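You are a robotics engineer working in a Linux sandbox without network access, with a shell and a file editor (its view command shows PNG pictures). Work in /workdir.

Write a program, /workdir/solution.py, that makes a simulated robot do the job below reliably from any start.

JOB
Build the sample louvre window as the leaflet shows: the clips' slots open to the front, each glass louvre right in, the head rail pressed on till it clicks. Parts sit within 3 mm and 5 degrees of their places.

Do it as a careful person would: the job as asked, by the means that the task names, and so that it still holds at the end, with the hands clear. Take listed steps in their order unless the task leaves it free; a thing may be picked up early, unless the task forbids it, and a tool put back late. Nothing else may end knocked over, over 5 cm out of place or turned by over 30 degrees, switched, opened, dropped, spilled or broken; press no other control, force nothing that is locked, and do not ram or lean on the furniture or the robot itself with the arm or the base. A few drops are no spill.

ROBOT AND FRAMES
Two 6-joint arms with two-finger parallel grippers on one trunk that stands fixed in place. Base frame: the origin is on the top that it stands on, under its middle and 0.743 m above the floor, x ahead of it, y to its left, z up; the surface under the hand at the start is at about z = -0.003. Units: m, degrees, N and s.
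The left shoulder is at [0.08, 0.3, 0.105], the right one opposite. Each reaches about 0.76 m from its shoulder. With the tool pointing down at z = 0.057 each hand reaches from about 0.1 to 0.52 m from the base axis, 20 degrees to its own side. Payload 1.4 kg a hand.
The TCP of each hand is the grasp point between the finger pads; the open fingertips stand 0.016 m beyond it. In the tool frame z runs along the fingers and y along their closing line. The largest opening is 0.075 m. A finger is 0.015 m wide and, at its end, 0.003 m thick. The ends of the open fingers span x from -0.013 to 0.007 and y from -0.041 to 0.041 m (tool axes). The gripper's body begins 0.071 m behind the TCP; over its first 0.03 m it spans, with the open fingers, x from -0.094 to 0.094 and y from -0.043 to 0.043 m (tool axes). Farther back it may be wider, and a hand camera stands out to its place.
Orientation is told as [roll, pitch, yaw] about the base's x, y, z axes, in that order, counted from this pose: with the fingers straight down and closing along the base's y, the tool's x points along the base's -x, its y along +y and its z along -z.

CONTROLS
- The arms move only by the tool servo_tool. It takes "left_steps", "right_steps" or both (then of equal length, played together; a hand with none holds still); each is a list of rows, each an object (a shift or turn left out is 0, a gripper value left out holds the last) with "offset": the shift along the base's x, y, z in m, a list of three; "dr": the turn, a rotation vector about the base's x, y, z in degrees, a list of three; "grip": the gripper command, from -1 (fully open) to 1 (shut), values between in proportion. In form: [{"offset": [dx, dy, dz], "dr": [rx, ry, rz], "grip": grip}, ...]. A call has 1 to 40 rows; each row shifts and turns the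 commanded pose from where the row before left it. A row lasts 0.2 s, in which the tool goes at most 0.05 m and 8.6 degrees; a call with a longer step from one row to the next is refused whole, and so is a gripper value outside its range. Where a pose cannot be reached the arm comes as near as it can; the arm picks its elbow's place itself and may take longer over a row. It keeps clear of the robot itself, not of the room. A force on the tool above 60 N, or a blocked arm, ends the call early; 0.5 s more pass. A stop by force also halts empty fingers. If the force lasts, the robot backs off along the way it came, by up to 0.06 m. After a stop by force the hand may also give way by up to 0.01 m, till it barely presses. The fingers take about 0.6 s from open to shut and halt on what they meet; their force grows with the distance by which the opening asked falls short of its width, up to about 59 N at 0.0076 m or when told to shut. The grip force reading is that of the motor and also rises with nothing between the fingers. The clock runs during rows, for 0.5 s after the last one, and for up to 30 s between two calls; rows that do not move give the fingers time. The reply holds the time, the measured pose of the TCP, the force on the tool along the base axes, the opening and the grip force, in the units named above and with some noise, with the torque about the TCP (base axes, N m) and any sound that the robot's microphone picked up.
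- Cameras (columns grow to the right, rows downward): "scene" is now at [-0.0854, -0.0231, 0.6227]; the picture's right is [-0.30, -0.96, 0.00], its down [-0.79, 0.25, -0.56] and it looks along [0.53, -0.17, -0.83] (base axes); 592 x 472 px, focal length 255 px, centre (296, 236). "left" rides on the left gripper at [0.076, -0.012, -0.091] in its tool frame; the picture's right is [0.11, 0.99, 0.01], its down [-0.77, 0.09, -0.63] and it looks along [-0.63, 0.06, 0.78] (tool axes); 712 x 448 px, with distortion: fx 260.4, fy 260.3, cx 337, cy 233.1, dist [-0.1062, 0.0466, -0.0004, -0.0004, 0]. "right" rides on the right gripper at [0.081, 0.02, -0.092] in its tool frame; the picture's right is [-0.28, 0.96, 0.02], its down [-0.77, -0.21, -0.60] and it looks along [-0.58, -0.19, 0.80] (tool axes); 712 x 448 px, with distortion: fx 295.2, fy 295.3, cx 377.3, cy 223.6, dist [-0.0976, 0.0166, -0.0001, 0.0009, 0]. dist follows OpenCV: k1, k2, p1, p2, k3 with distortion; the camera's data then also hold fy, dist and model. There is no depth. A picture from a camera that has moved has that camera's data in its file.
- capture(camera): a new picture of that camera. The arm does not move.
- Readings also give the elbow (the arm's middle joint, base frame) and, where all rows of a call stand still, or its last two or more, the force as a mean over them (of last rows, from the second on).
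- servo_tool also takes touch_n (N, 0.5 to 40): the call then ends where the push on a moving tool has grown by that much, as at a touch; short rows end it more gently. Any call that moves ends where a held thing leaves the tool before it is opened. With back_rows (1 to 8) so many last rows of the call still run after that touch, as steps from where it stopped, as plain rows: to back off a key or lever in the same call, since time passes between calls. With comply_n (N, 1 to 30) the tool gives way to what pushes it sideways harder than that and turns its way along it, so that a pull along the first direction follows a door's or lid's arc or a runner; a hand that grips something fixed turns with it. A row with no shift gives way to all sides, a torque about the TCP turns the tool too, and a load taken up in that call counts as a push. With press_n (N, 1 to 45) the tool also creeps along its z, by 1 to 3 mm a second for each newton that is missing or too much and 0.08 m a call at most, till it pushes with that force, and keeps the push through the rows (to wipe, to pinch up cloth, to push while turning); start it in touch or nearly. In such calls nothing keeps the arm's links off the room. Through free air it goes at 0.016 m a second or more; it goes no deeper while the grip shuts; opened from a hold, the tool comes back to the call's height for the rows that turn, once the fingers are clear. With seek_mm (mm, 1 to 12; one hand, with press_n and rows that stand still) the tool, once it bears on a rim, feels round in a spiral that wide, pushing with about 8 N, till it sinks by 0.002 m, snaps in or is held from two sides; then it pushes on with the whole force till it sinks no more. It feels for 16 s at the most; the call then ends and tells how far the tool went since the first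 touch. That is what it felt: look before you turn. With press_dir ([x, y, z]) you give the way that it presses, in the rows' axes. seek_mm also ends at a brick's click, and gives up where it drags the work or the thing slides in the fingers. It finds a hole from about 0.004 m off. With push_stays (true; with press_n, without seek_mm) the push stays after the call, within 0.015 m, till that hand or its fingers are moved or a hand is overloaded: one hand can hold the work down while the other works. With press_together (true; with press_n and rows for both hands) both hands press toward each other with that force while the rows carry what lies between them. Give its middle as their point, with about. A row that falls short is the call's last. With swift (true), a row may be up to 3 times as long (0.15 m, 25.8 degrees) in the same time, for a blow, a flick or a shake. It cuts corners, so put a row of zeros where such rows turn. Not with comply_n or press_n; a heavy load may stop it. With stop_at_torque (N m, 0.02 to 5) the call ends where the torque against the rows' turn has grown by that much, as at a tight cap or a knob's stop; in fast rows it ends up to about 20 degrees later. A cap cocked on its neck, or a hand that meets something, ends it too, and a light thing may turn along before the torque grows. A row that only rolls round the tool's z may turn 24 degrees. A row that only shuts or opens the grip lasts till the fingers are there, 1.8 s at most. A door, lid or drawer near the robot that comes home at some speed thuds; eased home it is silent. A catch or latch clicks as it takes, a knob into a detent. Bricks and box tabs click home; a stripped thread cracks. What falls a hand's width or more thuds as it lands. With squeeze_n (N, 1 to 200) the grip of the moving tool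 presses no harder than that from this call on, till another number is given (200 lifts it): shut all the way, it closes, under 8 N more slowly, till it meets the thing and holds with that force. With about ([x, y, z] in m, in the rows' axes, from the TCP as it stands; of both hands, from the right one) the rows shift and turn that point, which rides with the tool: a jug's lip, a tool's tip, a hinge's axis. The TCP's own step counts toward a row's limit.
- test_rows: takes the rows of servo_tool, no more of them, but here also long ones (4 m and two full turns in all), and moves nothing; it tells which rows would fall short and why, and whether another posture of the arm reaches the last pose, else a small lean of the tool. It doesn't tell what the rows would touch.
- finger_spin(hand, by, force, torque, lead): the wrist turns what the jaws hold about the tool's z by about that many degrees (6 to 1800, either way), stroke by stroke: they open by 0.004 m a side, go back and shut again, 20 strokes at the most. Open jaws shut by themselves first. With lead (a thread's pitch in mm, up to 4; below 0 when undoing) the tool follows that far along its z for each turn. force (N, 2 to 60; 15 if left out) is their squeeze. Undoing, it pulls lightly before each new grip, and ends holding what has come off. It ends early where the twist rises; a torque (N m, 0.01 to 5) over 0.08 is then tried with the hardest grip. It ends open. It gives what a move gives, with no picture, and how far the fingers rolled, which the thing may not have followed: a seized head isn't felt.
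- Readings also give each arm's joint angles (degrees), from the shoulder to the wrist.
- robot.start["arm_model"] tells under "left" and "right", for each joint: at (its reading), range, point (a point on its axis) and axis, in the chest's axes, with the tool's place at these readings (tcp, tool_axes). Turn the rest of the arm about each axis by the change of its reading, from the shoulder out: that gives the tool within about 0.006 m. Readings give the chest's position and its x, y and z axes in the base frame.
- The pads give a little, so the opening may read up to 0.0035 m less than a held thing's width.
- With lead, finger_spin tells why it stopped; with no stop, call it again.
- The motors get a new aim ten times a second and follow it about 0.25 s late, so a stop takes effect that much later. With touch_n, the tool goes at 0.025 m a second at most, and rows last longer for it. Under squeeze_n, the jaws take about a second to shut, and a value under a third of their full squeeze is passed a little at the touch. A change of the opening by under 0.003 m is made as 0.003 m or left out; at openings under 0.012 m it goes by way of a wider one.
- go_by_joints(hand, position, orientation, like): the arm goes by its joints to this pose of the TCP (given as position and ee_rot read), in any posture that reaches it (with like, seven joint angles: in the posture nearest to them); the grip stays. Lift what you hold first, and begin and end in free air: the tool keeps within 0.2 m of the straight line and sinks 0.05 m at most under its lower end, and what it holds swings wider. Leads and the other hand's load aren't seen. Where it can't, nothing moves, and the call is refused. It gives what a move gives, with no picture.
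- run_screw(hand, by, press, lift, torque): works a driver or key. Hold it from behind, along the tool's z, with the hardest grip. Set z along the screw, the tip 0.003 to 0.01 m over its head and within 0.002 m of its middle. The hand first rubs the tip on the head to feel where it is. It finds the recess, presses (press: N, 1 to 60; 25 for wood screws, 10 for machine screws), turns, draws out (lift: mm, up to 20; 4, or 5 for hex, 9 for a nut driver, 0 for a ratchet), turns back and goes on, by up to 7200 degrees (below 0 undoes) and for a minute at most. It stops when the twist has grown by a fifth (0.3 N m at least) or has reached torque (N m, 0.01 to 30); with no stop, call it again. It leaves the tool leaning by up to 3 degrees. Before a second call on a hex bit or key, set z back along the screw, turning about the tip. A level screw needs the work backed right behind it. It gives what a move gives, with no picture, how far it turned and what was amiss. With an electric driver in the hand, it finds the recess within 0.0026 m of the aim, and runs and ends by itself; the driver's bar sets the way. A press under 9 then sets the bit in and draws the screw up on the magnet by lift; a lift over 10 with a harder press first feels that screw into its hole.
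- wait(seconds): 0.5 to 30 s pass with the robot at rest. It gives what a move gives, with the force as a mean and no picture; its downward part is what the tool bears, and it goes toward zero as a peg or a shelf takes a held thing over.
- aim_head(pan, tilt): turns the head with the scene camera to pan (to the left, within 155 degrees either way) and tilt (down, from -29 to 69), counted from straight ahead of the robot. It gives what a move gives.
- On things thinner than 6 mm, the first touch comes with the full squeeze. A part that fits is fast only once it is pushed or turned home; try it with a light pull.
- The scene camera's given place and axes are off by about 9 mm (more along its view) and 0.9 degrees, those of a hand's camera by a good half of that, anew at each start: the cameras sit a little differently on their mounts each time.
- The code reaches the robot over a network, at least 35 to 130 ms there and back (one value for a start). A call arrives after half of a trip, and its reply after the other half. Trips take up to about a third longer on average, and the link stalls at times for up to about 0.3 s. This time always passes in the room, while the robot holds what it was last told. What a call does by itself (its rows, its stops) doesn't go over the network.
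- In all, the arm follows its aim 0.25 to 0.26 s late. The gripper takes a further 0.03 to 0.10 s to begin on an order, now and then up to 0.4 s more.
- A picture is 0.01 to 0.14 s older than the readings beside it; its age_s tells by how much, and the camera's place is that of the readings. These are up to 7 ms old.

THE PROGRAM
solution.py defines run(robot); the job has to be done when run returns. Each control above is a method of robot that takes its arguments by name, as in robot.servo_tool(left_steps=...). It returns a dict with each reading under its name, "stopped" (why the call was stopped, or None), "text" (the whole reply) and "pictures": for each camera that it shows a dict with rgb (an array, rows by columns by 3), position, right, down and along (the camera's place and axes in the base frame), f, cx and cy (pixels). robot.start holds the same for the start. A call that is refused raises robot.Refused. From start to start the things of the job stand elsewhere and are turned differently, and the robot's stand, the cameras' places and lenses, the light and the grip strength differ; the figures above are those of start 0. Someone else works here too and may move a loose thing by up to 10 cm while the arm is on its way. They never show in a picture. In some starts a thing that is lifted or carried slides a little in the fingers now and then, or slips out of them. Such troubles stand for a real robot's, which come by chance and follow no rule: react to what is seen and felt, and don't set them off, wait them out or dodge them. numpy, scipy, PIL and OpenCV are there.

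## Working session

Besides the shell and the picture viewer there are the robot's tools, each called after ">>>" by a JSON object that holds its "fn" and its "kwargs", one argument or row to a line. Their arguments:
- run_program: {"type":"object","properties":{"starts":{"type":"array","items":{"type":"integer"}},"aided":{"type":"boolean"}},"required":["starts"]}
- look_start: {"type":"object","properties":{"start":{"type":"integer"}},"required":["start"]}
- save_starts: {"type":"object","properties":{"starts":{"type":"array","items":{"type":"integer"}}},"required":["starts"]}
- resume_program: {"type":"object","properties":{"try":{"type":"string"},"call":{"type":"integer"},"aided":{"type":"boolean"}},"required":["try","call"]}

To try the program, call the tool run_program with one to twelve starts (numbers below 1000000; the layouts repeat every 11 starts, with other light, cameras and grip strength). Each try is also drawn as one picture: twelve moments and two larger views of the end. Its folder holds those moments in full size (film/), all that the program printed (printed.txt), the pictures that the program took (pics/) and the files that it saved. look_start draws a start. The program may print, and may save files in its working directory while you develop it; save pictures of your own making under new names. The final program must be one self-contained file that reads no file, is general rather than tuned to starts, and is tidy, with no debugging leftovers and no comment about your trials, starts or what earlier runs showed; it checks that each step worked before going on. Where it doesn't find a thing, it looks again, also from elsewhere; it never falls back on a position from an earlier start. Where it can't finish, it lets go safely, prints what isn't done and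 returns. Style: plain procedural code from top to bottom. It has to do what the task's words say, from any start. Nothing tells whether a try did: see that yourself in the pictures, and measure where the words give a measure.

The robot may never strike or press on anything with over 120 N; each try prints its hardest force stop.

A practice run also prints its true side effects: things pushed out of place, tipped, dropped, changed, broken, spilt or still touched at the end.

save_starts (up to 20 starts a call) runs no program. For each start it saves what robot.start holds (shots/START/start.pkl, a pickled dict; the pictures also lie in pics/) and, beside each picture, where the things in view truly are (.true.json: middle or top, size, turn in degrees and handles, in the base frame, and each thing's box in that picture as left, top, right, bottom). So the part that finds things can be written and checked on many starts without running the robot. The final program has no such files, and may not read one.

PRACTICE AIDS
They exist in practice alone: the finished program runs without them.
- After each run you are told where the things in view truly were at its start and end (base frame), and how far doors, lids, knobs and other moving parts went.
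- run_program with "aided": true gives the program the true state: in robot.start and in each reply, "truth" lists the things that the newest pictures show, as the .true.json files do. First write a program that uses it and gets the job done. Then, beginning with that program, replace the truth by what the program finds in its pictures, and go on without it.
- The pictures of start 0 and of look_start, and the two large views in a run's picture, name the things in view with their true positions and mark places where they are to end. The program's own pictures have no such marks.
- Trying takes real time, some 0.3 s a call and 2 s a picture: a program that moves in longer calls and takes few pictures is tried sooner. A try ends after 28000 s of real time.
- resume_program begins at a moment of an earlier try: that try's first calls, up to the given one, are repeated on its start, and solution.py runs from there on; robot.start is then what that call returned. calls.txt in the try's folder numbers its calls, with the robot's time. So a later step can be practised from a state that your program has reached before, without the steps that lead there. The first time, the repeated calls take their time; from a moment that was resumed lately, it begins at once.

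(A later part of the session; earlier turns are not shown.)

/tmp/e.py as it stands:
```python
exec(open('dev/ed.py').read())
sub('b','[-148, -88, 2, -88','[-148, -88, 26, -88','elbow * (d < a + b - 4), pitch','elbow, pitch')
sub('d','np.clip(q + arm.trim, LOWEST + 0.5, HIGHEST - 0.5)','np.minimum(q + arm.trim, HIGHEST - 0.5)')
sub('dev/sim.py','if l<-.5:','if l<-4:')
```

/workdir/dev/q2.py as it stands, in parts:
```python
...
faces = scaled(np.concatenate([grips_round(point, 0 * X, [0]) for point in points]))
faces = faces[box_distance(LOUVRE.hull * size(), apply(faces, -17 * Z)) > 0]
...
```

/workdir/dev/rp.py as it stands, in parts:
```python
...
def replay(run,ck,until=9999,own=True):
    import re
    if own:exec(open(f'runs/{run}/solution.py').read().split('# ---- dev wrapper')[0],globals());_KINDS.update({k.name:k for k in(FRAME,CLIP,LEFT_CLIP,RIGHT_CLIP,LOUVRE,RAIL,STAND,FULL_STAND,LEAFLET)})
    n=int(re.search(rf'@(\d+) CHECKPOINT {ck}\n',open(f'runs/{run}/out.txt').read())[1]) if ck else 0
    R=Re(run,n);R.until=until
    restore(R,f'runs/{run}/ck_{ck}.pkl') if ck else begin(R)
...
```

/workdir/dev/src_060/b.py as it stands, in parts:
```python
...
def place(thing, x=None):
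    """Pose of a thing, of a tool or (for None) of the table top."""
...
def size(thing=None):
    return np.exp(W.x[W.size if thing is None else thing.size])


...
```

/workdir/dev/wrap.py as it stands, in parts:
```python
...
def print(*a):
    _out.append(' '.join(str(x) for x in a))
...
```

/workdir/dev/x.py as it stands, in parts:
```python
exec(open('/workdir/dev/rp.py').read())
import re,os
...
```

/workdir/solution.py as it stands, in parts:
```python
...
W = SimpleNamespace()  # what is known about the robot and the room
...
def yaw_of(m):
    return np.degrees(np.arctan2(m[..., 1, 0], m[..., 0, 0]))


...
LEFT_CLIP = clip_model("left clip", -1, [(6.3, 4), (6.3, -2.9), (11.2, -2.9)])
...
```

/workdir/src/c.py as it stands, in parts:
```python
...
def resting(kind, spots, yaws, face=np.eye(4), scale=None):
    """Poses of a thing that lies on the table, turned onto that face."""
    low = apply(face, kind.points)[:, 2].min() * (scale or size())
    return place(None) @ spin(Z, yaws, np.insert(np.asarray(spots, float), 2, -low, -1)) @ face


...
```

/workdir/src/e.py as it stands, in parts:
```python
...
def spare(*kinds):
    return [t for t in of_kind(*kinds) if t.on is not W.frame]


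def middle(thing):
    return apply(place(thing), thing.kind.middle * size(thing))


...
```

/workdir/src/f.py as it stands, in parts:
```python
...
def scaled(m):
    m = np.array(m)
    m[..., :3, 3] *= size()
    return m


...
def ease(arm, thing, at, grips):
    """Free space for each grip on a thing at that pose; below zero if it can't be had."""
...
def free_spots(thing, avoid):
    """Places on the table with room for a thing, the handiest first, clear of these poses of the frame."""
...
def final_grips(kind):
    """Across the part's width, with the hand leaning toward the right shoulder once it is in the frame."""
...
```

```bash
cd /workdir && cat src/e.py
```

```text
# ------------------------------------------------------------------ finding the things


def of_kind(*kinds):
    return [t for t in W.things if any(t.kind is kind for kind in kinds)]


def spare(*kinds):
    return [t for t in of_kind(*kinds) if t.on is not W.frame]


def middle(thing):
    return apply(place(thing), thing.kind.middle * size(thing))


def raise_arms():
    for arm in W.arms:
        x, y, _ = tool(arm)[:3, 3] - arm.shoulder
        glide(arm, *[aloft(arm, np.degrees(np.arctan2(y, x)), np.hypot(x, y), height, tilt)
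                     for height, tilt in ((160, 8), (240, 28), (360, 52))])
        rest(arm)


def tones(shot, thing, points):
    """The picture's logarithmic colours at points of a thing, and which of them are in view."""
    m, lens = relative(shot, thing, W.x), camera(shot)
    at = pixels(shot, apply(m, points))
    seen = (in_picture(shot, at) & ~behind_boxes(thing.kind.boxes[:2], points, inv(m)[:3, 3])
            & ~covered(apply(place(thing), points * size()), lens[:3, 3], [thing]))
    tone = cv2.remap(shot.tone, np.float32([at]), None, cv2.INTER_LINEAR, borderMode=cv2.BORDER_REPLICATE)
    return 2 * np.log(tone[0]), seen


def letter_fits(shot, clip):
    """How well an L and an R fit the top of a clip; middling if that is out of view."""
    points, fits = grid(np.arange(3.5, 14, 0.5), np.arange(-6, 6.6, 0.5), 20), []
    tone, seen = tones(shot, clip, points)
    level = np.c_[points[:, :2], np.ones(len(points))]
    ink = level @ np.linalg.lstsq(level, tone[:, 1], rcond=None)[0] - tone[:, 1]
    if not seen.all() or ink.std() < 0.02:
        return [0.15 if seen.all() else 0.4] * 2
    blur = 0.4 + 0.5 * norm(camera(shot)[:3, 3] - middle(clip)) / shot.lens[0, 0]
    for kind in (LEFT_CLIP, RIGHT_CLIP):
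        stroke = np.linspace(kind.letter[:-1], kind.letter[1:], 15).reshape(-1, 2)
        gaps = (cdist(points[:, :2] + d, stroke).min(1) for d in grid((-0.7, 0, 0.7), (-0.7, 0, 0.7)))
        fits.append(max(np.corrcoef(ink, np.exp(-(gap / blur) ** 2 / 2))[0, 1] for gap in gaps))
    note("letter", np.round(fits, 2))  # dev
    return fits


def read_letter(shot, clip):
    """The kind of a clip by the letter on its top, or None if that can't be read."""
    left, right = letter_fits(shot, clip)
    if max(left, right) > 0.72 and abs(left - right) > 0.17:
        return LEFT_CLIP if left > right else RIGHT_CLIP
    return None


def nose_evidence(shot):
    """Above zero if the sill's nose is on the side where the estimate has it."""
    evidence = 0
    for side in (-1, 1):
        rows = [tones(shot, W.frame, grid(range(-90, 91, 6), side * y, z))
                for y, z in ((28, 19), (38, 16), (10, 32))]
        seen = np.all([row[1] for row in rows], 0)
        if seen.sum() > 8:
            nose, base, sill = (np.median(row[0][seen] @ (1, -1, 0)) for row in rows)
            evidence -= side * (np.clip((nose - base) / max(sill - base, 0.1), 0, 1) - 0.5)
    note("nose", round(evidence, 2))  # dev
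    return evidence


def adopt(shot, kind, at, sigmas):
    """Adds a thing that was found, if its edges bear it out."""
    thing = new_thing(kind, None, at, sigmas)
    if observe(shot, thing) and (kind is not CLIP or read_letter(shot, thing)):
        return thing
    W.things.pop()
    W.x, W.cov = W.x[:-6], W.cov[:-6, :-6]
    return None


def find_big_things():
    """Finds the frame, the louvres' stand and the rail from the head; returns the last picture."""
    for pan, tilt in ((-15, 55), (0, 45), (-30, 45), (15, 60)):
        W.robot.aim_head(pan=pan, tilt=tilt)
        shot = take(None)
        for kind in (FRAME, FULL_STAND, RAIL):
            for rate, at in [] if of_kind(kind) else find(shot, kind):
                if rate > 0.25 and adopt(shot, kind, at, loose(12, 3)):
                    break
        if len(W.things) == 3:
            W.frame, W.stand, W.rail = (of_kind(kind)[0] for kind in (FRAME, FULL_STAND, RAIL))
            return shot
    raise Lost("the frame, the louvres and the head rail were not all found")


def climb(merit, tries, steps):
    """The best merit and its try, by breeding from ever fewer of the best tries."""
    for keep in (300, 200, 150, 100, 70, 50, 35, 25, 15, 10, 5, 3, 1):
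        rates = np.concatenate([merit(part) for part in np.array_split(tries, 20)])
        best = tries[np.argsort(-rates)[:keep]]
        scatter = W.random.normal(0, steps, (1500, len(steps))) * W.random.uniform(0.2, 1.2, (1500, 1))
        tries = np.r_[best, np.resize(best, scatter.shape) + scatter]
    return rates.max(), best[0]


def find_leaflet(views):
    """Adds the leaflet, so that the arms keep clear of it, where its print fits all these pictures."""
    points = grid(range(-204, 205, 17), 0, range(5, 300, 15))
    pattern = (box_distance(LEAFLET_INK, points) < 0) * 1.0
    pattern = (pattern - pattern.mean()) / pattern.var() / len(points)

    def standing(tries):
        return place(None) @ spin(Z, tries[:, 2], tries[:, :3] * (1, 1, 0)) @ spin(X, -30)

    def contrast(tries):
        at = apply(standing(tries), points * tries[:, 3, None, None])
        return np.mean([lookup(shot, shot.ink, pixels(shot, apply(inv(lens), at))) @ pattern
                        for shot, lens in views], 0)

    tries = W.random.uniform((150, -700, 90, 0.9), (800, -300, 200, 1.1), (30000, 4))
    rate, best = climb(contrast, tries, (7, 7, 1.5, 0.015))
    note("leaflet", round(rate, 2), best)  # dev
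    if rate > 0.25:
        leaflet = new_thing(LEAFLET, None, standing(best[None])[0], loose(8, 2))
        leaflet.size = unknowns([0.02])[0]
        W.x[leaflet.size] = np.log(best[3])


def clips_missing():
    return min(len(of_kind(LEFT_CLIP)), len(of_kind(RIGHT_CLIP))) < 4


def sight_frame(shot):
    """Observes the frame from a hand. If it fits better elsewhere, the arm is farther off than it was thought."""
    seen, cov = observe(shot, W.frame), W.cov.copy()
    for share in (0.25, 0.6) if seen is False else ():
        doubt(shot.arm, share * shot.arm.sigmas)
        fitted = fit(shot, W.frame, *expect(shot, W.frame)[:2])
        if fitted and fitted.match > 0.52 and fitted.count > 200 and observe(shot, W.frame):
            return True
    W.cov = cov
    return seen


def study(shot):
    """Checks the known things in a picture of the survey and adds the clips that are new in it."""
    if shot is None:
        return
    if sight_frame(shot):
        W.front += nose_evidence(shot)
    if W.front < 0:
        W.frame.pose, W.front = W.frame.pose @ spin(Z, 180), -W.front
    for thing in W.things:
        if thing is not W.frame and thing.kind is not LEAFLET:
            observe(shot, thing)
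    for rate, at in find(shot, CLIP, most=5) if clips_missing() else ():
        close = norm(at[:3, 3] - camera(shot)[:3, 3]) < 1.3 * shot.lens[0, 0]
        if rate > 0.3 and room(at[None, :3, 3], 0)[0] > 10:
            clip = close and adopt(shot, CLIP, at, loose(4, 4))
            if clip:
                clip.kind = read_letter(shot, clip)
            elif rate > 0.45:
                W.hints.append(at[:3, 3])


def find_clips():
    """Looks closely at each hint of a clip, twice at most, and then all over the table."""
    spots, visited = list(grid((600, 450, 150, 300, 750, 60), (-300, -100, -450, 80, 200), 20)), np.zeros((0, 3))
    while clips_missing():
        if not spots or len(visited) > 70:
            raise Lost("not all of the clips were found")
        spot = (W.hints or spots).pop(0)
        visits = (norm(visited - spot, axis=1) < 30).sum()
        if visits < 2 and room(spot[None], 0)[0] > 10:
            visited = np.r_[visited, [spot]]
            note("hint", spot)  # dev
            shots = (look(arm, spot, 220, whim=30) for arm in W.arms[::1 if visits and spot[1] > -100 else -1])
            shot = next(filter(None, shots), None)
            study(shot)
            if shot and shot.arm is W.left:
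                rest(W.left)


def survey():
    """Finds all things and, by seeing them from many sides, the errors of both arms."""
    raise_arms()
    shot = find_big_things()
    W.hints = [at[:3, 3] for _, at in find(shot, CLIP, most=12)]
    W.front, W.unseen, views = 0, 50, []
    for _ in range(5):
        study(look(W.left, middle(W.frame), 320, Y + Z, thing=W.frame, whim=3000))
    for x, y, dx in grid((430, 280, 600), (-540, -400), (0.3, -0.1)):
        shot = None if of_kind(LEAFLET) else look(W.left, (x, y, 100), 560, (dx, 1, 0.6), 25)
        if shot:
            study(shot)
            views.append((shot, camera(shot)))
            if len(views) > 1:
                find_leaflet(views[-2:])
    for distance in (260, 200):
        study(look(W.left, middle(W.stand), distance, thing=W.stand, whim=300))
    rest(W.left)
    for distance in (380, 380, 340, 300, 300):
        study(look(W.right, middle(W.frame), distance, cone=55, thing=W.frame, whim=3000))
    study(look(W.right, middle(W.rail), 280, thing=W.rail))
    find_clips()
    W.stand.kind, W.unseen = STAND, -50
    for y in STAND_SLOTS:
        new_thing(LOUVRE, W.stand, place(W.stand) @ pose(np.array([0, y, 43]) * size()), (1, 0.7, 0.3, 1, 0.2, 0.3))
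    feet = [apply(place(t), t.kind.corners * size(t) * (0.6 if t is W.rail else 1))[:, :2]
            for t in of_kind(FRAME, STAND, RAIL, LEFT_CLIP, RIGHT_CLIP, LEAFLET)]
    W.top = cv2.convexHull(np.float32(np.vstack(feet + [grid(0, (-380, 350))])))
    rest(W.right)


def open_side(thing):
    """Whence a thing is seen best: from above, and the frame also from its broad side."""
    across = place(thing)[:3, 1]
    return Z + across * np.sign(across[1]) * (thing is W.frame)


def views_round(thing):
    """Pictures of a thing's last place, of its surroundings and then of the whole table."""
    height, distance, cone = (90, 400, 35) if thing is W.frame else (20, 250, 60)
    near = middle(thing) * (1, 1, 0) + grid((0, -90, 90), (0, -90, 90), height)
    yield from map(take, W.arms)
    for i, point in enumerate(np.r_[near, grid((300, 500, 120, 680), (-350, -150, 50, -500, 200), height)]):
        if i == (0 if thing is W.frame else 2):
            for arm in W.arms:
                rest(arm)
            yield take(None)
        arm = W.left if point[1] > 50 or thing is W.frame else W.right
        yield look(arm, point, distance, open_side(thing), cone, thing, 60)


def close_look(thing, distance, side=Z, cone=50):
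    """A picture of a thing by the nearer hand, or else the other one, or None."""
    at, across = middle(thing), place(thing)[:3, 0] * (thing.kind.radius > 60)
    shots = (look(arm, at, distance, side, cone, thing, 60, across) for arm in W.arms[::1 if at[1] > 50 else -1])
    return next(filter(None, shots), None)


def turn_letter_out(clip, shot):
    """Settles by its letter, or else its slot, which way round a clip lies. False if it is another clip."""
    lead = 0
    for side in np.array([Z, -Z, X, Z + Y, -Z - Y, X]) @ place(clip)[:3, :3].T:
        for sign in (1, -1) if shot and observe(shot, clip, loose(3, 3)) else ():
            if read_letter(shot, clip):
                return read_letter(shot, clip) is clip.kind
            fitted = fit(shot, clip, *expect(shot, clip)[:2])
            lead += sign * ((fitted.match if fitted else 0.5) + max(letter_fits(shot, clip)) / 3)
            clip.pose = clip.pose @ spin(X, 180)
        note("lead", lead)  # dev
        if abs(lead) > 0.25:
            break
        shot = close_look(clip, 190, side * (1, 1, 0) + Z, 35 + 25 * abs(side[2]))
    clip.pose = clip.pose @ spin(X, 180 * (lead < 0))
    return True


def unsure(thing, at):
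    """Uncertainty of a thing just found at this pose; a small one may lean on what it touches."""
    leans = len(thing.kind.faces) > 1 and room(apply(at, thing.kind.points * size()), 0, [thing]).min() < 4
    return (5, 5, 3, 5, 5, 4) if leans else loose(5, 4)


def make_out(shot, thing, last, reach):
    """Puts a lost thing where it fits this picture best, within that reach. False if it fits nowhere."""
    kind, witness, spot, merits = thing.kind, thing, middle(thing), []
    if thing is W.stand:
        kind, witness = loaded_stand([t.pose[1, 3] / size() for t in whole(thing)[1:]]), whole(thing)[1]
    if thing is not W.frame:
        observe(shot, W.frame)
    least, count, match = (0.08, 150, 0.5) if thing is W.frame else (0.25, 40, 0.55)  # louvres hide much of the frame
    put(thing, None, pose(-1000 * Z), loose(4, 4))
    for rate, at in [f for face in kind.faces for f in find(shot, kind, face, 3, spot, reach) if f[0] > least]:
        if len(kind.faces) == 1 and at[:3, 0] @ last[:3, 0] < 0:
            at = at @ spin(Z, 180)
        put(thing, None, at, unsure(thing, at))
        fitted = fit(shot, witness, *expect(shot, witness)[:2])
        if fitted and fitted.count > count and fitted.match > match:
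            merits.append((fitted.match + rate / 3 + 0.04 * at[2, 2], at))
    note("cands", np.round([m[0] for m in merits], 2))  # dev
    at = max(merits, key=lambda merit: merit[0])[1] if merits else last
    put(thing, None, at, unsure(thing, at))
    return bool(merits) and observe(shot, thing)


def stray_glass(shot):
    """How well each pixel would lie on, and how badly beside, a louvre that is not yet accounted for."""
    glass, known = shot.colours["cyan"][0], np.ones(shot.last[::-1] + 1, np.uint8)
    at, _, hidden = on_table(shot, 4, 32)
    known[2:-2, 2:-2] = 0
    known[tuple(at[hidden].astype(int).T[::-1])] = 1
    known = cv2.dilate(known, np.ones((7, 7)))
    return [cv2.GaussianBlur(np.where(known, level, glass), (0, 0), 2) for level in (0.35, 0)]


def search_louvre(louvre):
    """Finds a fallen louvre, however it lies, by its colour in pictures from several sides."""
    last, spot, views = place(louvre), middle(louvre) * (1, 1, 0) + 40 * Z, []
    core = grid(range(-92, 93, 23), 0, (-29, 0, 29)) * size()
    halo = np.r_[grid(range(-90, 91, 45), 0, (-44, 44)), grid((-106, 106), 0, (-25, 0, 25))] * size()

    def lying(tries):
        return place(None) @ spin(Z, tries[:, 5], tries[:, :3]) @ spin(Y, tries[:, 4]) @ spin(X, tries[:, 3])

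    def merit(tries):
        return np.mean([lookup(shot, image, pixels(shot, apply(inv(lens) @ lying(tries), points))).mean(1) * weight
                        for shot, lens, images in views
                        for image, points, weight in zip(images, (core, halo), (2, -1))], 0)

    for turn in range(0, 1700, 100):
        put(louvre, None, pose(-1000 * Z), loose(4, 4))
        side = apply(spin(Z, turn), (0.5, 0, 1))
        shot = next(filter(None, (look(arm, spot, 300, side, 22, W.stand) for arm in W.arms)), None)
        if shot:
            observe(shot, W.frame)
            views.append((shot, camera(shot), stray_glass(shot)))
        if shot and len(views) > 2:
            tries = W.random.uniform((-160, -160, 0, 0, -12, 0), (160, 160, 80, 180, 12, 180), (40000, 6))
            tries[:, :2] += spot[:2]
            rate, best = climb(merit, tries, (8, 8, 6, 8, 3, 5))
            note("glass", round(rate, 2), best)  # dev
            put(louvre, None, lying(best[None])[0], (4, 4, 4, 4, 4, 2))
            if rate > 0.5 and observe(shot, louvre):
                shot = close_look(louvre, 230, apply(spin(Z, 150), side), 30)
                if shot and observe(shot, louvre):
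                    note("found", middle(louvre), place(louvre)[2, :3])  # dev
                    return
            spot = best[:3] * (1, 1, 0) + 40 * Z if rate > 0.5 else spot
    put(louvre, None, last, loose(4, 4))
    raise Lost("a fallen louvre is not to be found")


def search(thing):
    """Finds a thing again that isn't where it was thought to be."""
    note("search", thing.kind.name, middle(thing))  # dev
    thing = W.stand if thing.on is W.stand else thing
    if thing.kind is LOUVRE:
        return search_louvre(thing)
    last, radius = place(thing), thing.kind.radius
    for i, shot in enumerate(views_round(thing)):
        if shot and make_out(shot, thing, last, radius + (110 if i < 7 else 1000)):
            shot = close_look(thing, 170 + radius, open_side(thing), 35 if thing is W.frame else 65)
            if shot and make_out(shot, thing, last, radius + 10) and (
                    not hasattr(thing.kind, "letter") or turn_letter_out(thing, shot)):
                note("found", middle(thing), turn_of(place(thing)))  # dev
                return
        put(thing, None, last, loose(4, 4))
    raise Lost("the " + thing.kind.name + " is not to be found")
```

```bash
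cd /workdir && cat > /tmp/a.py <<'E'
exec(open('/workdir/dev/rp.py').read())
replay('064_start80','G2')
np.set_printoptions(precision=1,suppress=True,linewidth=160)
for t in W.things:
    if t.on is not W.frame: print(t.kind.name, middle(t), yaw_of(place(t)), size(t))
c=spare(LEFT_CLIP)[0]
print('failed',[[q.round() for q in a.failed] for a in W.arms])
f=final_grips(LEFT_CLIP);print(len(f), ease(W.right,c,place(c),f))
g=scaled(c.kind.grips)
for a in W.arms: print(a.name, ease(a,c,place(c),g))
print(free_spots(c,()))
for spot in free_spots(c,()):
    poses=resting(c.kind,spot,np.arange(0,360,20),c.kind.faces[0])
    print(spot,np.array([ease(W.right,c,at,f).max() for at in poses]))
print(W.top.reshape(-1,2))
E
python /tmp/a.py; cat src/d.py
```

```text
frame [ 337.9 -151.5  103.6] -153.04652585024255 1.0475870925942579
stand [326.3 133.9   4.9] 149.81285476693716 1.0475870925942579
head rail [ 750.5 -194.1    4.3] 146.19287335586046 1.0475870925942579
leaflet [ 538.1 -479.4  110.3] 157.8398884521717 0.903014081907982
left clip [ 395.1 -359.1    8.8] -61.55914043547933 1.0475870925942579
right clip [ 685.9 -367.7   11.8] -95.15835248462362 1.0475870925942579
louvre [297.   83.6  35. ] 149.81285476695416 1.0475870925942579
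failed [[], [array([ 16.,  -6., 111.,  31., 124.,  36.])]]
1 [-1.]
left [-1. -1. -1. -1. -1. -1. -1. -1. -1. -1. -1. -1. -1. -1. -1. -1. -1. -1. -1. -1. -1. -1. -1. -1. -1. -1. -1. -1. -1. -1. -1. -1. -1. -1. -1. -1. -1. -1. -1.
 -1. -1. -1. -1. -1. -1. -1. -1. -1. -1. -1. -1. -1. -1. -1. -1. -1. -1. -1. -1. -1. -1. -1. -1. -1. -1. -1. -1. -1. -1. -1. -1. -1. -1. -1. -1. -1. -1. -1.
 -1. -1. -1. -1. -1. -1. -1. -1. -1. -1. -1. -1. -1. -1. -1. -1. -1. -1. -1. -1. -1. -1. -1. -1. -1. -1. -1. -1. -1. -1. -1. -1. -1. -1. -1. -1. -1. -1. -1.
 -1. -1. -1. -1. -1. -1. -1. -1. -1. -1. -1. -1. -1. -1. -1. -1. -1. -1. -1. -1. -1. -1. -1. -1. -1. -1. -1. -1. -1. -1. -1. -1. -1. -1. -1. -1. -1. -1. -1.
 -1. -1. -1. -1. -1. -1. -1. -1. -1. -1. -1. -1. -1. -1. -1. -1. -1. -1. -1. -1. -1. -1. -1. -1. -1. -1. -1. -1. -1. -1. -1. -1. -1. -1. -1. -1. -1. -1. -1.
 -1. -1. -1. -1. -1. -1. -1. -1. -1. -1. -1. -1. -1. -1. -1. -1. -1. -1. -1. -1. -1. -1. -1. -1. -1. -1. -1. -1. -1. -1. -1. -1. -1. -1. -1. -1. -1. -1. -1.
 -1. -1. -1. -1. -1. -1. -1. -1. -1. -1. -1. -1. -1. -1. -1. -1. -1. -1. -1. -1. -1. -1. -1. -1. -1. -1. -1. -1. -1. -1. -1. -1. -1. -1. -1. -1. -1. -1. -1.
 -1. -1. -1. -1. -1. -1. -1. -1. -1. -1. -1. -1. -1. -1. -1. -1. -1. -1. -1. -1. -1. -1. -1. -1. -1. -1. -1. -1. -1. -1. -1. -1. -1. -1. -1. -1. -1. -1. -1.
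 -1. -1. -1. -1. -1. -1. -1. -1. -1. -1. -1. -1. -1. -1. -1. -1. -1. -1. -1. -1. -1. -1. -1. -1. -1. -1. -1. -1. -1. -1. -1. -1. -1. -1. -1. -1. -1. -1. -1.
 -1. -1. -1. -1. -1. -1. -1. -1. -1. -1. -1. -1. -1. -1. -1. -1. -1. -1. -1. -1. -1. -1. -1. -1. -1. -1. -1. -1. -1. -1. -1. -1. -1. -1. -1. -1. -1. -1. -1.
 -1. -1. -1. -1. -1. -1. -1. -1. -1. -1. -1. -1. -1. -1. -1. -1. -1. -1. -1. -1. -1. -1. -1. -1. -1. -1. -1. -1. -1. -1. -1. -1. -1. -1. -1. -1. -1. -1. -1.
 -1. -1. -1. -1. -1. -1. -1. -1. -1. -1. -1. -1. -1. -1. -1. -1. -1. -1. -1. -1. -1. -1. -1. -1. -1. -1. -1. -1. -1. -1. -1. -1. -1. -1. -1. -1. -1. -1. -1.
 -1. -1. -1. -1. -1. -1. -1. -1. -1. -1. -1. -1. -1. -1. -1. -1. -1. -1. -1. -1. -1. -1. -1. -1. -1. -1. -1. -1. -1. -1. -1. -1. -1. -1. -1. -1. -1. -1. -1.
 -1. -1. -1. -1. -1. -1. -1. -1. -1. -1. -1. -1. -1. -1. -1. -1. -1. -1. -1. -1. -1. -1. -1. -1. -1. -1. -1. -1. -1. -1. -1. -1. -1. -1. -1. -1. -1. -1. -1.
 -1. -1. -1. -1. -1. -1. -1. -1. -1. -1. -1. -1. -1. -1. -1. -1. -1. -1. -1. -1. -1. -1. -1. -1. -1. -1. -1. -1. -1. -1. -1. -1. -1. -1. -1. -1. -1. -1. -1.
 -1. -1. -1. -1. -1. -1. -1. -1. -1. -1. -1. -1. -1. -1. -1. -1. -1. -1. -1. -1. -1. -1. -1. -1. -1. -1. -1. -1. -1. -1. -1. -1. -1. -1. -1. -1. -1. -1. -1.
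 -1. -1. -1. -1. -1. -1. -1. -1. -1. -1. -1. -1. -1. -1. -1. -1. -1. -1. -1. -1. -1. -1. -1. -1.]
right [ -1.   -1.   -1.  -39.8 -24.5 -29.6 -35.7 -37.2 -39.  -40.8 -44.3 -50.3  -1.   -1.   -1.   -1.   -1.   -1.   -1.   -1.   -1.   -1.   -1.   -1.   -1.   -1.
  -1.   -1.   -1.   -1.   -1.   -1.   -1.   -1.   -1.   -1.   -1.   -1.   -1.   -1.   -1.   -1.   -1.   -1.   -1.   -1.   -1.   -1.   -1.   -1.   -1.   -1.
  -1.   -1.   -1.   -1.   -1.   -1.   -1.   -1.   -1.   -1.   -1.   -1.   -1.   -1.   -1.   -1.   -1.   -1.   -1.   -1.   -1.   -1.   -1.   -1.   -1.   -1.
  -1.   -1.   -1.   -1.   -1.   -1.   -1.   -1.   -1.   -1.   -1.   -1.   -1.   -1.   -1.   -1.   -1.   -1.   -1.   -1.   -1.   -1.   -1.   -1.   -1.   -1.
  -1.   -1.   -1.   -1.   -1.   -1.   -1.   -1.   -1.   -1.   -1.   -1.   -1.   -1.   -1.   -1.   -1.   -1.   -1.   -1.   -1.   -1.   -1.   -1.   -1.   -1.
  -1.   -1.   -1.   -1.   -1.   -1.   -1.   -1.   -1.   -1.   -1.   -1.   -1.   -1.   -1.   -1.   -1.   -1.   -1.   -1.   -1.   -1.  -38.3 -39.9 -47.9 -59.7
 -64.6 -67.5 -76.4 -71.6  -1.   -1.   -1.   -1.   -1.   -1.   -1.   -1.   -1.   -1.   -1.   -1.   -1.   -1.   -1.   -1.   -1.   -1.   -1.   -1.   -1.   -1.
  -1.   -1.  -26.6 -17.5 -17.9 -18.1 -18.  -17.7 -18.6 -18.9 -23.9 -34.1 -67.6 -61.6  -1.   -1.   -1.   -1.   -1.   -1.   -1.   -1.   -1.   -1.   -1.   -1.
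  -1.   -1.   -1.   -1.   -1.   -1.   -1.   -1.   -1.   -1.   -1.  -35.4 -17.1 -25.8 -31.  -32.6 -34.5 -37.  -40.5 -45.7  -1.   -1.   -1.   -1.   -1.   -1.
  -1.   -1.   -1.   -1.   -1.   -1.   -1.   -1.   -1.   -1.   -1.   -1.   -1.   -1.   -1.   -1.   -1.   -1.   -1.   -1.   -1.   -1.   -1.   -1.   -1.   -1.
  -1.   -1.   -1.   -1.   -1.   -1.   -1.   -1.   -1.   -1.   -1.   -1.   -1.   -1.   -1.   -1.   -1.   -1.   -1.   -1.   -1.   -1.   -1.   -1.   -1.   -1.
  -1.   -1.   -1.   -1.   -1.   -1.   -1.   -1.   -1.   -1.   -1.   -1.   -1.   -1.   -1.   -1.   -1.   -1.   -1.   -1.   -1.   -1.   -1.   -1.   -1.   -1.
  -1.   -1.   -1.   -1.   -1.   -1.   -1.   -1.   -1.   -1.   -1.   -1.   -1.   -1.   -1.   -1.   -1.   -1.   -1.   -1.   -1.   -1.   -1.   -1.   -1.   -1.
  -1.   -1.   -1.   -1.   -1.   -1.   -1.   -1.   -1.   -1.   -1.   -1.   -1.   -1.   -1.   -1.   -1.   -1.   -1.   -1.   -1.   -1.   -1.   -1.   -1.   -1.
  -1.   -1.   -1.   -1.  -32.  -42.7 -44.5 -58.4 -62.8 -71.4 -71.9 -73.5  -1.   -1.   -1.   -1.   -1.   -1.   -1.   -1.   -1.   -1.   -1.   -1.   -1.   -1.
  -1.   -1.   -1.   -1.   -1.   -1.   -1.   -1.   -1.   -1.  -20.8  -8.5  -9.6 -10.7 -11.7 -12.8 -18.2 -18.5 -23.7 -35.5 -62.5 -57.7  -1.   -1.   -1.   -1.
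  -1.   -1.   -1.   -1.   -1.   -1.   -1.   -1.   -1.   -1.   -1.   -1.   -1.   -1.   -1.   -1.   -1.   -1.   -1.  -31.9 -12.2 -22.9 -27.1 -28.9 -31.5 -34.7
 -36.7  -1.   -1.   -1.   -1.   -1.   -1.   -1.   -1.   -1.   -1.   -1.   -1.   -1.   -1.   -1.   -1.   -1.   -1.   -1.   -1.   -1.   -1.   -1.   -1.   -1.
  -1.   -1.   -1.   -1.   -1.   -1.   -1.   -1.   -1.   -1.   -1.   -1.   -1.   -1.   -1.   -1.   -1.   -1.   -1.   -1.   -1.   -1.   -1.   -1.   -1.   -1.
  -1.   -1.   -1.   -1.   -1.   -1.   -1.   -1.   -1.   -1.   -1.   -1.   -1.   -1.   -1.   -1.   -1.   -1.   -1.   -1.   -1.   -1.   -1.   -1.   -1.   -1.
  -1.   -1.   -1.   -1.   -1.   -1.   -1.   -1.   -1.   -1.   -1.   -1.   -1.   -1.   -1.   -1.   -1.   -1.   -1.   -1.   -1.   -1.   -1.   -1.   -1.   -1.
  -1.   -1.   -1.   -1.   -1.   -1.   -1.   -1.   -1.   -1.   -1.   -1.   -1.   -1.   -1.   -1.   -1.   -1.   -1.   -1.   -1.   -1.   -1.   -1.   -1.   -1.
  -1.   -1.   -1.   -1.   -1.   -1.   -1.   -1.   -1.   -1.   -1.   -1.  -27.2 -45.4 -41.8 -57.5 -55.4 -64.2 -71.  -73.4  -1.   -1.   -1.   -1.   -1.   -1.
  -1.   -1.   -1.   -1.   -1.   -1.   -1.   -1.   -1.   -1.   -1.   -1.   -1.   -1.   -1.   -1.   -1.   -1.   -1.   -1.5  -3.1  -4.9  -6.9  -9.3 -17.9 -18.2
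 -23.5 -36.5 -58.6 -51.3  -1.   -1.   -1.   -1.   -1.   -1.   -1.   -1.   -1.   -1.   -1.   -1.   -1.   -1.   -1.   -1.   -1.   -1.   -1.   -1. ]
[array([ 440., -260.]), array([ 500., -300.]), array([ 520., -240.]), array([ 380., -280.]), array([260., -20.]), array([200.,  20.]), array([ 560., -320.]), array([ 300., -340.]), array([140.,  40.]), array([120., 100.])]
[ 440. -260.] [ -1.   -1.   -1.   -1.   -1.  -20.7 -21.1 -21.5 -20.9  -5.1  16.2  16.2  -9.5 -47.   -1.   -1.   -1.   -1. ]
[ 500. -300.] [ -1.   -1.   -1.   -1.   -1.    1.   -4.   -3.4  11.7  16.2  15.5 -24.4 -53.6 -57.6  -1.   -1.   -1.   -1. ]
[ 520. -240.] [ -1.   -1.   -1.   -1.   -1.  -19.8 -18.3 -20.9  -4.4   5.3  16.2  16.2  -0.8  -4.8  -1.   -1.   -1.   -1. ]
[ 380. -280.] [ -1.   -1.   -1.   -1.   -1.   -1.  -21.5 -21.9 -22.2  -5.7  16.2   5.2  12.9 -10.6  -1.   -1.   -1.   -1. ]
[260. -20.] [ -1.   -1.   -1.   -1.   -1.   -1.   -1.   -1.   16.2  16.2  16.2  16.2   9.9  -7.  -22.  -21.6 -21.2  -1. ]
[200.  20.] [ -1.   -1.   -1.   -1.   -1.   -1.   -1.   -1.   -1.  -14.1 -22.7  16.1  16.2  16.2  -4.2  -2.  -14.6  -1. ]
[ 560. -320.] [ -1.   -1.   -1.   -1.   -1.   -2.8  16.2  16.2  16.2  16.2  -1.5 -33.  -50.1  -1.   -1.   -1.   -1.   -1. ]
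[ 300. -340.] [ -1.   -1.   -1.   -1.   -1.  -21.9 -22.2  -4.3  11.4  -1.8  16.2  16.2 -14.1  -1.   -1.   -1.   -1.   -1. ]
[140.  40.] [ -1.   -1.   -1.   -1.   -1.   -1.   -1.   -1.   -1.  -24.7 -67.2 -36.9  -1.2   9.1  16.2  16.2  16.2  16.2]
[120. 100.] [ -1.   -1.   -1.   -1.   -1.   -1.   -1.   -1.   -1.  -15.  -15.4 -57.7 -44.2   6.1  16.2  16.2  12.9  -1.6]
[[ 813.6 -233.7]
 [ 813.6 -233.7]
 [ 424.4  159.8]
 [ 309.9  226.8]
 [   0.   350. ]
 [   0.  -380. ]
 [ 687.5 -615.4]
 [ 739.4 -487.9]
 [ 740.  -486.5]]


# ------------------------------------------------------------------ moving

POLE = np.array([(0, 0, 20, 60), (0, 0, 55, 55)] + [(-z / 10, 0, z, 38) for z in range(100, 600, 35)], float)
PLATES = np.array([(-20, 70, -400, -200, -10, 22), (-20, 70, 200, 400, -10, 22)], float)
STIFFNESS = np.array([24, 24, 24, 3, 3, 3])  # N mm per square degree
FRICTION = np.array([0.17, 0.33, 0.3, 0.33, 0.25, 0.25])  # what each joint trails by as it moves
JOINT_COST = np.array([1, 1, 1, 0.6, 0.5, 0.25])


def room(centres, radii, skip=(), most=55):
    """Free space between each ball and the things on the table."""
    gap, radii = np.full(len(centres), float(most)), np.broadcast_to(radii, len(centres))
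    for thing in W.things:
        if not among(thing, skip):
            at, s = place(thing), size(thing)
            near = norm(centres - apply(at, thing.kind.middle * s), axis=1) < thing.kind.radius * s + most + radii
            if near.any():
                d = box_distance(thing.kind.hull * s, apply(inv(at), centres[near])) - radii[near]
                gap[near] = np.minimum(gap[near], d)
    return gap


def clearance(arm, q, width=None, skip=()):
    """Least free space round the arm and its load for each row of joint readings."""
    centres, radii = balls(arm, q, width)
    load = held(arm)
    if load and not among(load, skip):
        points = np.r_[load.kind.corners, load.kind.points[::8]] * size()
        carried = links(arm, q, W.x)[-1] @ inv(tool(arm)) @ place(load)
        centres = np.concatenate([centres, apply(carried, points)], 1)
        radii, skip = np.r_[radii, np.zeros(len(points))], (*skip, load)
    own = norm(centres[:, 19:, None] - centres[:, None, :7], axis=3) - radii[19:, None] - radii[:7]
    lens = box_distance(PLATES, apply(chain(arm, q)[-1] @ arm.mount, -14 * Z)) - 52
    centres, radii, other = centres[:, 4:], radii[4:], other_arm(arm)
    fixed = np.r_[np.column_stack(balls(other, other.q)), POLE]
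    flat, flat_radii = centres.reshape(-1, 3), np.tile(radii, len(q))
    boxes = np.r_[PLATES, [(W.unseen / 1.6, 1000, -1000, 1000, -100, W.unseen)]]
    gap = np.minimum.reduce([(cdist(flat, fixed[:, :3]) - fixed[:, 3]).min(1), box_distance(boxes, flat),
                             flat[:, 2] - place(None)[2, 3]]) - flat_radii
    gap = np.minimum(gap, room(flat, flat_radii, skip))
    return np.minimum.reduce([gap.reshape(len(q), -1).min(1), own.min((1, 2)), lens])


def apart(arm, q, other_q):
    """Least distance between the two arms at these joint readings."""
    (a, a_radii), (b, b_radii) = balls(arm, q), balls(other_arm(arm), other_q)
    return (cdist(a, b) - a_radii[:, None] - b_radii).min()


def start_afresh(arm):
    """Counts the next rows from where the arm is, as it didn't get to where it was sent."""
    arm.trim = np.zeros(6)
    arm.command = order(arm, arm.q)


def servo(arm, rows, **options):
    """Runs rows of the servo tool and takes in the readings. False if it was stopped."""
    reply = W.robot.servo_tool(**{arm.name + "_steps": rows}, **options)
    W.heard += str(reply.get("heard") or "")
    for each in W.arms:
        each.width, each.force = reply[each.name + "_width"] * 1000, np.array(reply[each.name + "_force"])
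        moved(each, read_tool(reply, each.name))
    short = reply["stopped"] or any("out of reach" in key for key in reply)
    if short:
        start_afresh(arm)
    for thing in filter(None, map(held, W.arms)):
        if thing.on.width < 1:
            put(thing, None, resting(thing.kind, middle(thing)[:2], yaw_of(place(thing))), loose(4, 4))
            W.fallen.append(thing)
            raise Trouble("the " + thing.kind.name + " slipped out of the fingers")
    return not short


def send(arm, commands, still=1, **options):
    """Runs the tool through commanded poses and some rows of standing still."""
    poses = np.array([arm.command, *commands])
    steps = minus(poses[1:], poses[:-1]) if len(commands) else []
    rows = [{"offset": (s[:3] / 1000).tolist(), "dr": s[3:].tolist()} for s in steps]
    rows += [{"offset": [0, 0, 0]}] * still
    arm.command = poses[-1]
    return all(servo(arm, rows[i:i + 40], **options) for i in range(0, len(rows), 40))


def set_opening(arm, width, **options):
    for _ in range(3):
        if servo(arm, [{"grip": float(np.clip(1 - width / 37.5, -1, 1))}], **options):
            return


def line(a, b, step=25.0, turn=6.0):
    d = minus(b, a)
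    count = int(max(norm(d[:3]) / step, norm(d[3:]) / turn)) + 1
    return plus(a, np.outer(np.arange(1, count + 1) / count, d))


def give(arm, q, point):
    """How far each joint gives way to one newton that pushes this point of the tool upward."""
    heights = np.array([apply(chain(arm, q + d)[-1], point)[2] for d in np.eye(7, 6)])
    return (heights[:6] - heights[6]) / STIFFNESS


def order(arm, q):
    """The tool command for these joint readings, allowing for the sag under the hand's load."""
    load = held(arm)
    if load:
        q = q + load.kind.weight * size() ** 3 * give(arm, q, load.pose[:3, 3])
    return chain(arm, np.minimum(q + arm.trim, HIGHEST - 0.5))[-1]


def follow(arm, way, **options):
    """Takes the arm through these joint readings, leading each joint by what it trails by."""
    commands, lead = [arm.command], np.zeros(6)
    for q, change in zip(way, np.diff(np.r_[[arm.q], way], axis=0)):
        lead = np.clip(lead + change / 0.15, -1, 1)
        commands += list(line(commands[-1], order(arm, q + lead * FRICTION), 45, 8.3))
    return send(arm, commands[1:], **options)


def glide(arm, *targets, step=25.0, **options):
    """Moves the tool along straight lines."""
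    poses = [tool(arm)]
    for target in targets:
        poses += list(line(poses[-1], target, step, min(step, 6)))
    return follow(arm, solve(arm, np.array(poses[1:])), **options)


def settle(arm, target, tolerance=1.5, rounds=3):
    """After a move to a target in free air: adds to the commands what the soft joints fall short by."""
    for left in range(rounds, -1, -1):
        miss = minus(target, tool(arm))
        arm.trim = arm.trim + 0.4 * np.clip(solve(arm, target) - arm.q, -1.5, 1.5)
        if not left or max(norm(miss[:3]), 1.5 * norm(miss[3:])) < tolerance or not glide(arm, target, step=4):
            return


def between(a, b, step):
    return np.linspace(a, b, int(norm((b - a) * JOINT_COST) / step) + 2)


def route(arm, goal, gap):
    """Corners of a free way in joint space, or None."""
    start = arm.q
    ends = np.array([start, goal])
    need = min(gap, clearance(arm, ends).min() - 2)
    if clearance(arm, between(start, goal, 2)).min() > need:
        return ends
    share = np.clip(W.random.uniform(-0.3, 1.3, (600, 4)), 0, 1)
    share[::2, 1:3] = share[::2, :1]
    nodes = start + share[:, [0, 1, 1, 1, 2, 2]] * (goal - start)
    nodes[:, 1:5] += share[:, 3:] ** 2 * (resting_joints(arm) - nodes)[:, 1:5]
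    nodes += W.random.normal((0, -0.6, -0.3, -0.5, 0, 0), 1, (600, 6)) * W.random.uniform(2, 25, (600, 1))
    nodes = nodes[leeway(nodes) > 4]
    nodes = nodes[abs(angles(arm, chain(arm, nodes)[-1]) - nodes).max(1) < 1]
    nodes = np.r_[ends, nodes[clearance(arm, nodes) > gap + 3]]
    cost, free = cdist(nodes * JOINT_COST, nodes * JOINT_COST) + 5, set()
    for _ in range(400):
        before = dijkstra(cost, indices=1, return_predecessors=True)[1]
        if before[0] < 0:
            break
        way = [0]
        while way[-1] != 1:
            way.append(before[way[-1]])
        for a, b in zip(way, way[1:]):
            if (a, b) not in free and clearance(arm, between(nodes[a], nodes[b], 2)).min() <= need:
                cost[a, b] = cost[b, a] = np.inf
                cost[max(a, b)] += 3
                break
            free.add((a, b))
        else:
            return nodes[way]
    return None


def travel(arm, goal):
    """Takes the arm to these joint readings, round whatever is in the way."""
    for _ in range(2):
        way = next((w for w in (route(arm, goal, gap) for gap in (22, 22, 16, 10)) if w is not None), None)
        if way is None or leeway(goal) < 0:
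            break
        steps = np.concatenate([between(a, b, 4)[1:] for a, b in zip(way, way[1:])])
        if follow(arm, steps, still=2) and abs(goal - arm.q).max() < 5:
            arm.trim = arm.trim + 0.6 * np.clip(goal - arm.q, -1.5, 1.5)
            if abs(goal - arm.q).max() > 2.5 or abs(arm.trim).max() > 2.5: note("off", arm.name, goal - arm.q, arm.trim)  # dev
            return True
        print("afresh", arm.name, goal - arm.q)  # dev
        start_afresh(arm)
    return False


def aloft(arm, bearing, reach, height, tilt):
    """A tool pose in the arm's own upright plane, with the fingers tilted outward."""
    return spin(Z, bearing, arm.shoulder * (1, 1, 0)) @ spin(Y, 180 - tilt, (reach, 0, height))


def resting_joints(arm):
    return solve(arm, aloft(arm, 5 if arm is W.right else -15, 260, 360, 52))


def rest(arm):
    return travel(arm, resting_joints(arm))


def look(arm, target, distance, side=Z, cone=50, thing=None, whim=5, across=0 * X, askance=0):
    """A picture of a point, taken by that hand from about that distance and side, or None."""
    other, lenses = other_arm(arm), pose(turn=Rotation.random(6000, W.random).as_rotvec(degrees=True))
    aside = W.random.uniform(-askance, askance, len(lenses))
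    back = apply(lenses @ spin(Y, aside), (0, 0.25, -0.97))
    off = np.degrees(np.arccos(np.clip(back @ side / norm(side), -1, 1)))
    lenses[:, :3, 3] = target + back * distance * W.random.uniform(0.9, 1.15, (len(back), 1))
    q = solve(arm, lenses @ inv(arm.mount))
    cost = norm((q - arm.q) * JOINT_COST, axis=1) / 2 + off + abs(aside) / 2 + whim * W.random.random(len(q))
    ranks = np.argsort(cost + 150 * abs(lenses[:, :3, 1] @ across))
    for i in ranks[((leeway(q) > 4) & (q[:, 1] > -25) & (off < cone))[ranks]][:150]:
        gap = min(clearance(arm, q[[i]])[0], apart(arm, q[i], other.q if other.bound is None else other.bound))
        sight = target + grid((-10, 10), (-10, 10), 10), lenses[i, :3, 3]
        if gap > 25 and not covered(*sight, whole(thing), [other]).any() and travel(arm, q[i]):
            return take(arm)
    return None
```

```bash
cd /workdir && sed -n '1,/CHECKPOINT survey/p' runs/064_start80/out.txt | grep -v frame80 | grep -v "stand\|rail" | cut -c1-100 | head -70; grep -n "search left" -A28 runs/064_start80/out.txt | grep -v frame80| cut -c1-100
```

```text
   #6 s head ra92 m0.71 n66 s1
   #8 l head ra92 m0.61 n42 s13
   #8 l clip98 m0.77 n199 s1
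  @8 letter [0.88 0.65]
  @8 letter [0.88 0.65]
   #10 l head ra92 m0.70 n55 s16
   #12 l left cl98 m0.81 n78 s8
   #14 l head ra92 m0.57 n121 s13
   #14 l clip104 m0.44 n110 s4
   #16 l head ra92 m0.51 n94 s17
  @20 leaflet 0.36 [ 564.36 -414.93  157.84    0.9 ]
   #22 l left cl98 m0.44 n35 s14
   #22 l clip111 m0.74 n147 s2
  @22 letter [0.55 0.9 ]
  @22 letter [0.55 0.9 ]
   #22 l clip117 m0.72 n147 s2
  @22 letter [0.83 0.64]
  @22 letter [0.83 0.64]
   #22 l clip123 m0.88 n77 s1
  @22 letter [0.85 0.58]
  @22 letter [0.85 0.58]
   #24 l left cl123 m0.29 n91 s4
   #27 r head ra92 m0.31 n141 s26
   #27 r left cl98 m0.25 n166 s2
   #27 r right c111 m0.40 n171 s38
   #30 r head ra92 m0.56 n165 s15
   #32 r head ra92 m0.34 n161 s13
   #32 r left cl98 m0.45 n133 s26
   #34 r head ra92 m0.47 n162 s12
   #37 r head ra92 m0.21 n223 s20
   #37 r left cl98 m0.42 n152 s23
   #37 r right c111 m0.24 n157 s3
   #37 r left cl117 m0.28 n115 s10
   #37 r left cl123 m0.41 n83 s5
   #39 r head ra92 m0.17 n280 s18
   #39 r clip129 m0.70 n115 s6
   #39 r clip129 m0.74 n168 s7
  @39 letter [0.51 0.92]
  @39 letter [0.51 0.92]
  @39 hint [109.58 -99.42  14.55]
  @39 hint [224.01 -61.05  14.55]
  @39 hint [ -1.5  -40.88  14.55]
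  @39 hint [ 688.26 -254.79   14.55]
   #41 r head ra92 m0.38 n245 s15
   #41 r right c129 m0.68 n159 s16
   #41 r clip135 m0.79 n157 s1
  @41 letter [0.59 0.86]
  @41 letter [0.59 0.86]
   #41 r clip141 m0.77 n183 s0
  @41 letter [0.84 0.64]
  @41 letter [0.84 0.64]
   #41 r clip147 m0.75 n131 s2
  @41 hint [ 711.03 -406.87   14.55]
  @41 hint [ 740.38 -545.95   14.55]
  @41 hint [ 551.23 -256.39   17.99]
   #43 r right c129 m0.55 n109 s6
   #43 r right c135 m0.80 n184 s10
   #43 r left cl141 m0.65 n122 s5
   #43 r clip147 m0.75 n151 s4
  @43 letter [0.55 0.95]
  @43 letter [0.55 0.95]
  @44 CHECKPOINT survey
274:  @255 search left clip [117.34 -71.54   9.82]
276-  @256 cands []
278-  @257 cands [0.93 0.86]
279-   #257 r left cl117 m0.71 n147 s2
281-  @259 cands [0.98 0.89]
282-   #259 r left cl117 m0.75 n193 s7
284-  @262 cands [0.78 0.78 0.83]
285-   #262 s left cl117 m0.66 n66 s0
287-  @264 cands []
289-  @266 cands [1.1  0.84 0.99]
290-   #266 r left cl117 m0.85 n126 s7
292-  @268 cands [0.96 0.89]
293-   #268 r left cl117 m0.76 n99 s4
295-  @270 cands [0.99 0.75 0.9 ]
296-   #270 r left cl117 m0.75 n178 s5
298-  @272 cands []
300-  @274 cands [0.77 0.73]
301-   #274 r left cl117 m0.65 n83 s2
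```

```bash
cd /workdir && sed -n '266,330p' runs/064_start80/out.txt | grep -v frame80| cut -c1-110; grep -n "cl117\|cl123" runs/064_start80/out.txt | cut -c1-60 | tr '\n' ';' | cut -c1-1500
```

```text
  @247 proud louvre [-2.62  1.55 -0.61  0.32  0.13 -0.14]
   #251 r louvre159 m0.67 n273 s10
  @251 seated louvre [-0.79  1.57 -0.01  0.16  0.12 -0.23]
  @251 own 244 0.74
  @252 CHECKPOINT G0
  @252 shift left clip 117 right [117.34 -71.54   9.82] [260. -20.] -140.0
   #255 r left cl117 m0.38 n222 s110
  @255 search left clip [117.34 -71.54   9.82]
  @256 cands []
  @257 cands [0.93 0.86]
   #257 r left cl117 m0.71 n147 s2
  @259 cands [0.98 0.89]
   #259 r left cl117 m0.75 n193 s7
  @262 cands [0.78 0.78 0.83]
   #262 s left cl117 m0.66 n66 s0
  @264 cands []
  @266 cands [1.1  0.84 0.99]
   #266 r left cl117 m0.85 n126 s7
  @268 cands [0.96 0.89]
   #268 r left cl117 m0.76 n99 s4
  @270 cands [0.99 0.75 0.9 ]
   #270 r left cl117 m0.75 n178 s5
  @272 cands []
  @274 cands [0.77 0.73]
   #274 r left cl117 m0.65 n83 s2
  @276 cands []
  @278 cands [0.89 0.69 0.78 0.8  0.69]
   #278 r left cl117 m0.72 n143 s3
  @280 cands [0.67 0.75 0.69]
   #280 r left cl117 m0.72 n50 s5
  @282 cands [0.83 0.93 0.78 0.93]
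   #282 r left cl117 m0.81 n125 s7
  @284 cands []
  @286 cands [0.66 0.74 0.71]
   #286 r left cl117 m0.74 n90 s3
  @288 cands [0.81]
   #288 r left cl117 m0.75 n74 s0
   #288 r left cl117 m0.54 n96 s0
  @288 letter [0.36 0.31]
  @288 letter [0.36 0.31]
  @288 lead -0.03516568403639864
  @288 lead -0.03516568403639864
  @288 lead -0.03516568403639864
  @288 lead -0.03516568403639864
  @288 lead -0.03516568403639864
  @288 lead -0.03516568403639864
  @288 found [ 395.56 -361.05    6.82] [ 16.97  87.44 -19.68]
36:   #24 l left cl123 m0.29 n91 s4;57:   #37 r left cl117 m0.28 n115 s10;58:   #37 r left cl123 m0.41 n83 s5;273:   #255 r left cl117 m0.38 n222 s110;279:   #257 r left cl117 m0.71 n147 s2;282:   #259 r left cl117 m0.75 n193 s7;285:   #262 s left cl117 m0.66 n66 s0;290:   #266 r left cl117 m0.85 n126 s7;293:   #268 r left cl117 m0.76 n99 s4;296:   #270 r left cl117 m0.75 n178 s5;301:   #274 r left cl117 m0.65 n83 s2;306:   #278 r left cl117 m0.72 n143 s3;309:   #280 r left cl117 m0.72 n50 s5;312:   #282 r left cl117 m0.81 n125 s7;317:   #286 r left cl117 m0.74 n90 s3;320:   #288 r left cl117 m0.75 n74 s0;321:   #288 r left cl117 m0.54 n96 s0;332:   #291 r left cl123 m0.77 n278 s48;334:   #296 r left cl123 m0.78 n271 s1;336:   #298 r left cl123 m0.74 n273 s0;337:   #303 r left cl123 m0.72 n260 s2;338:   #306 r left cl123 m0.74 n229 s113;340:   #310 r left cl123 m0.76 n196 s3;343:   #314 r left cl123 m0.74 n195 s1;345:   #315 l left cl123 m0.74 n136 s75;347:   #317 r left cl123 m0.79 n195 s66;349:   #318 l left cl123 m0.79 n123 s54;352:   #322 r left cl123 m0.64 n207 s10;354:   #323 l left cl123 m0.72 n121 s7;364:   #333 l left cl123 m0.81 n111 s3;
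```

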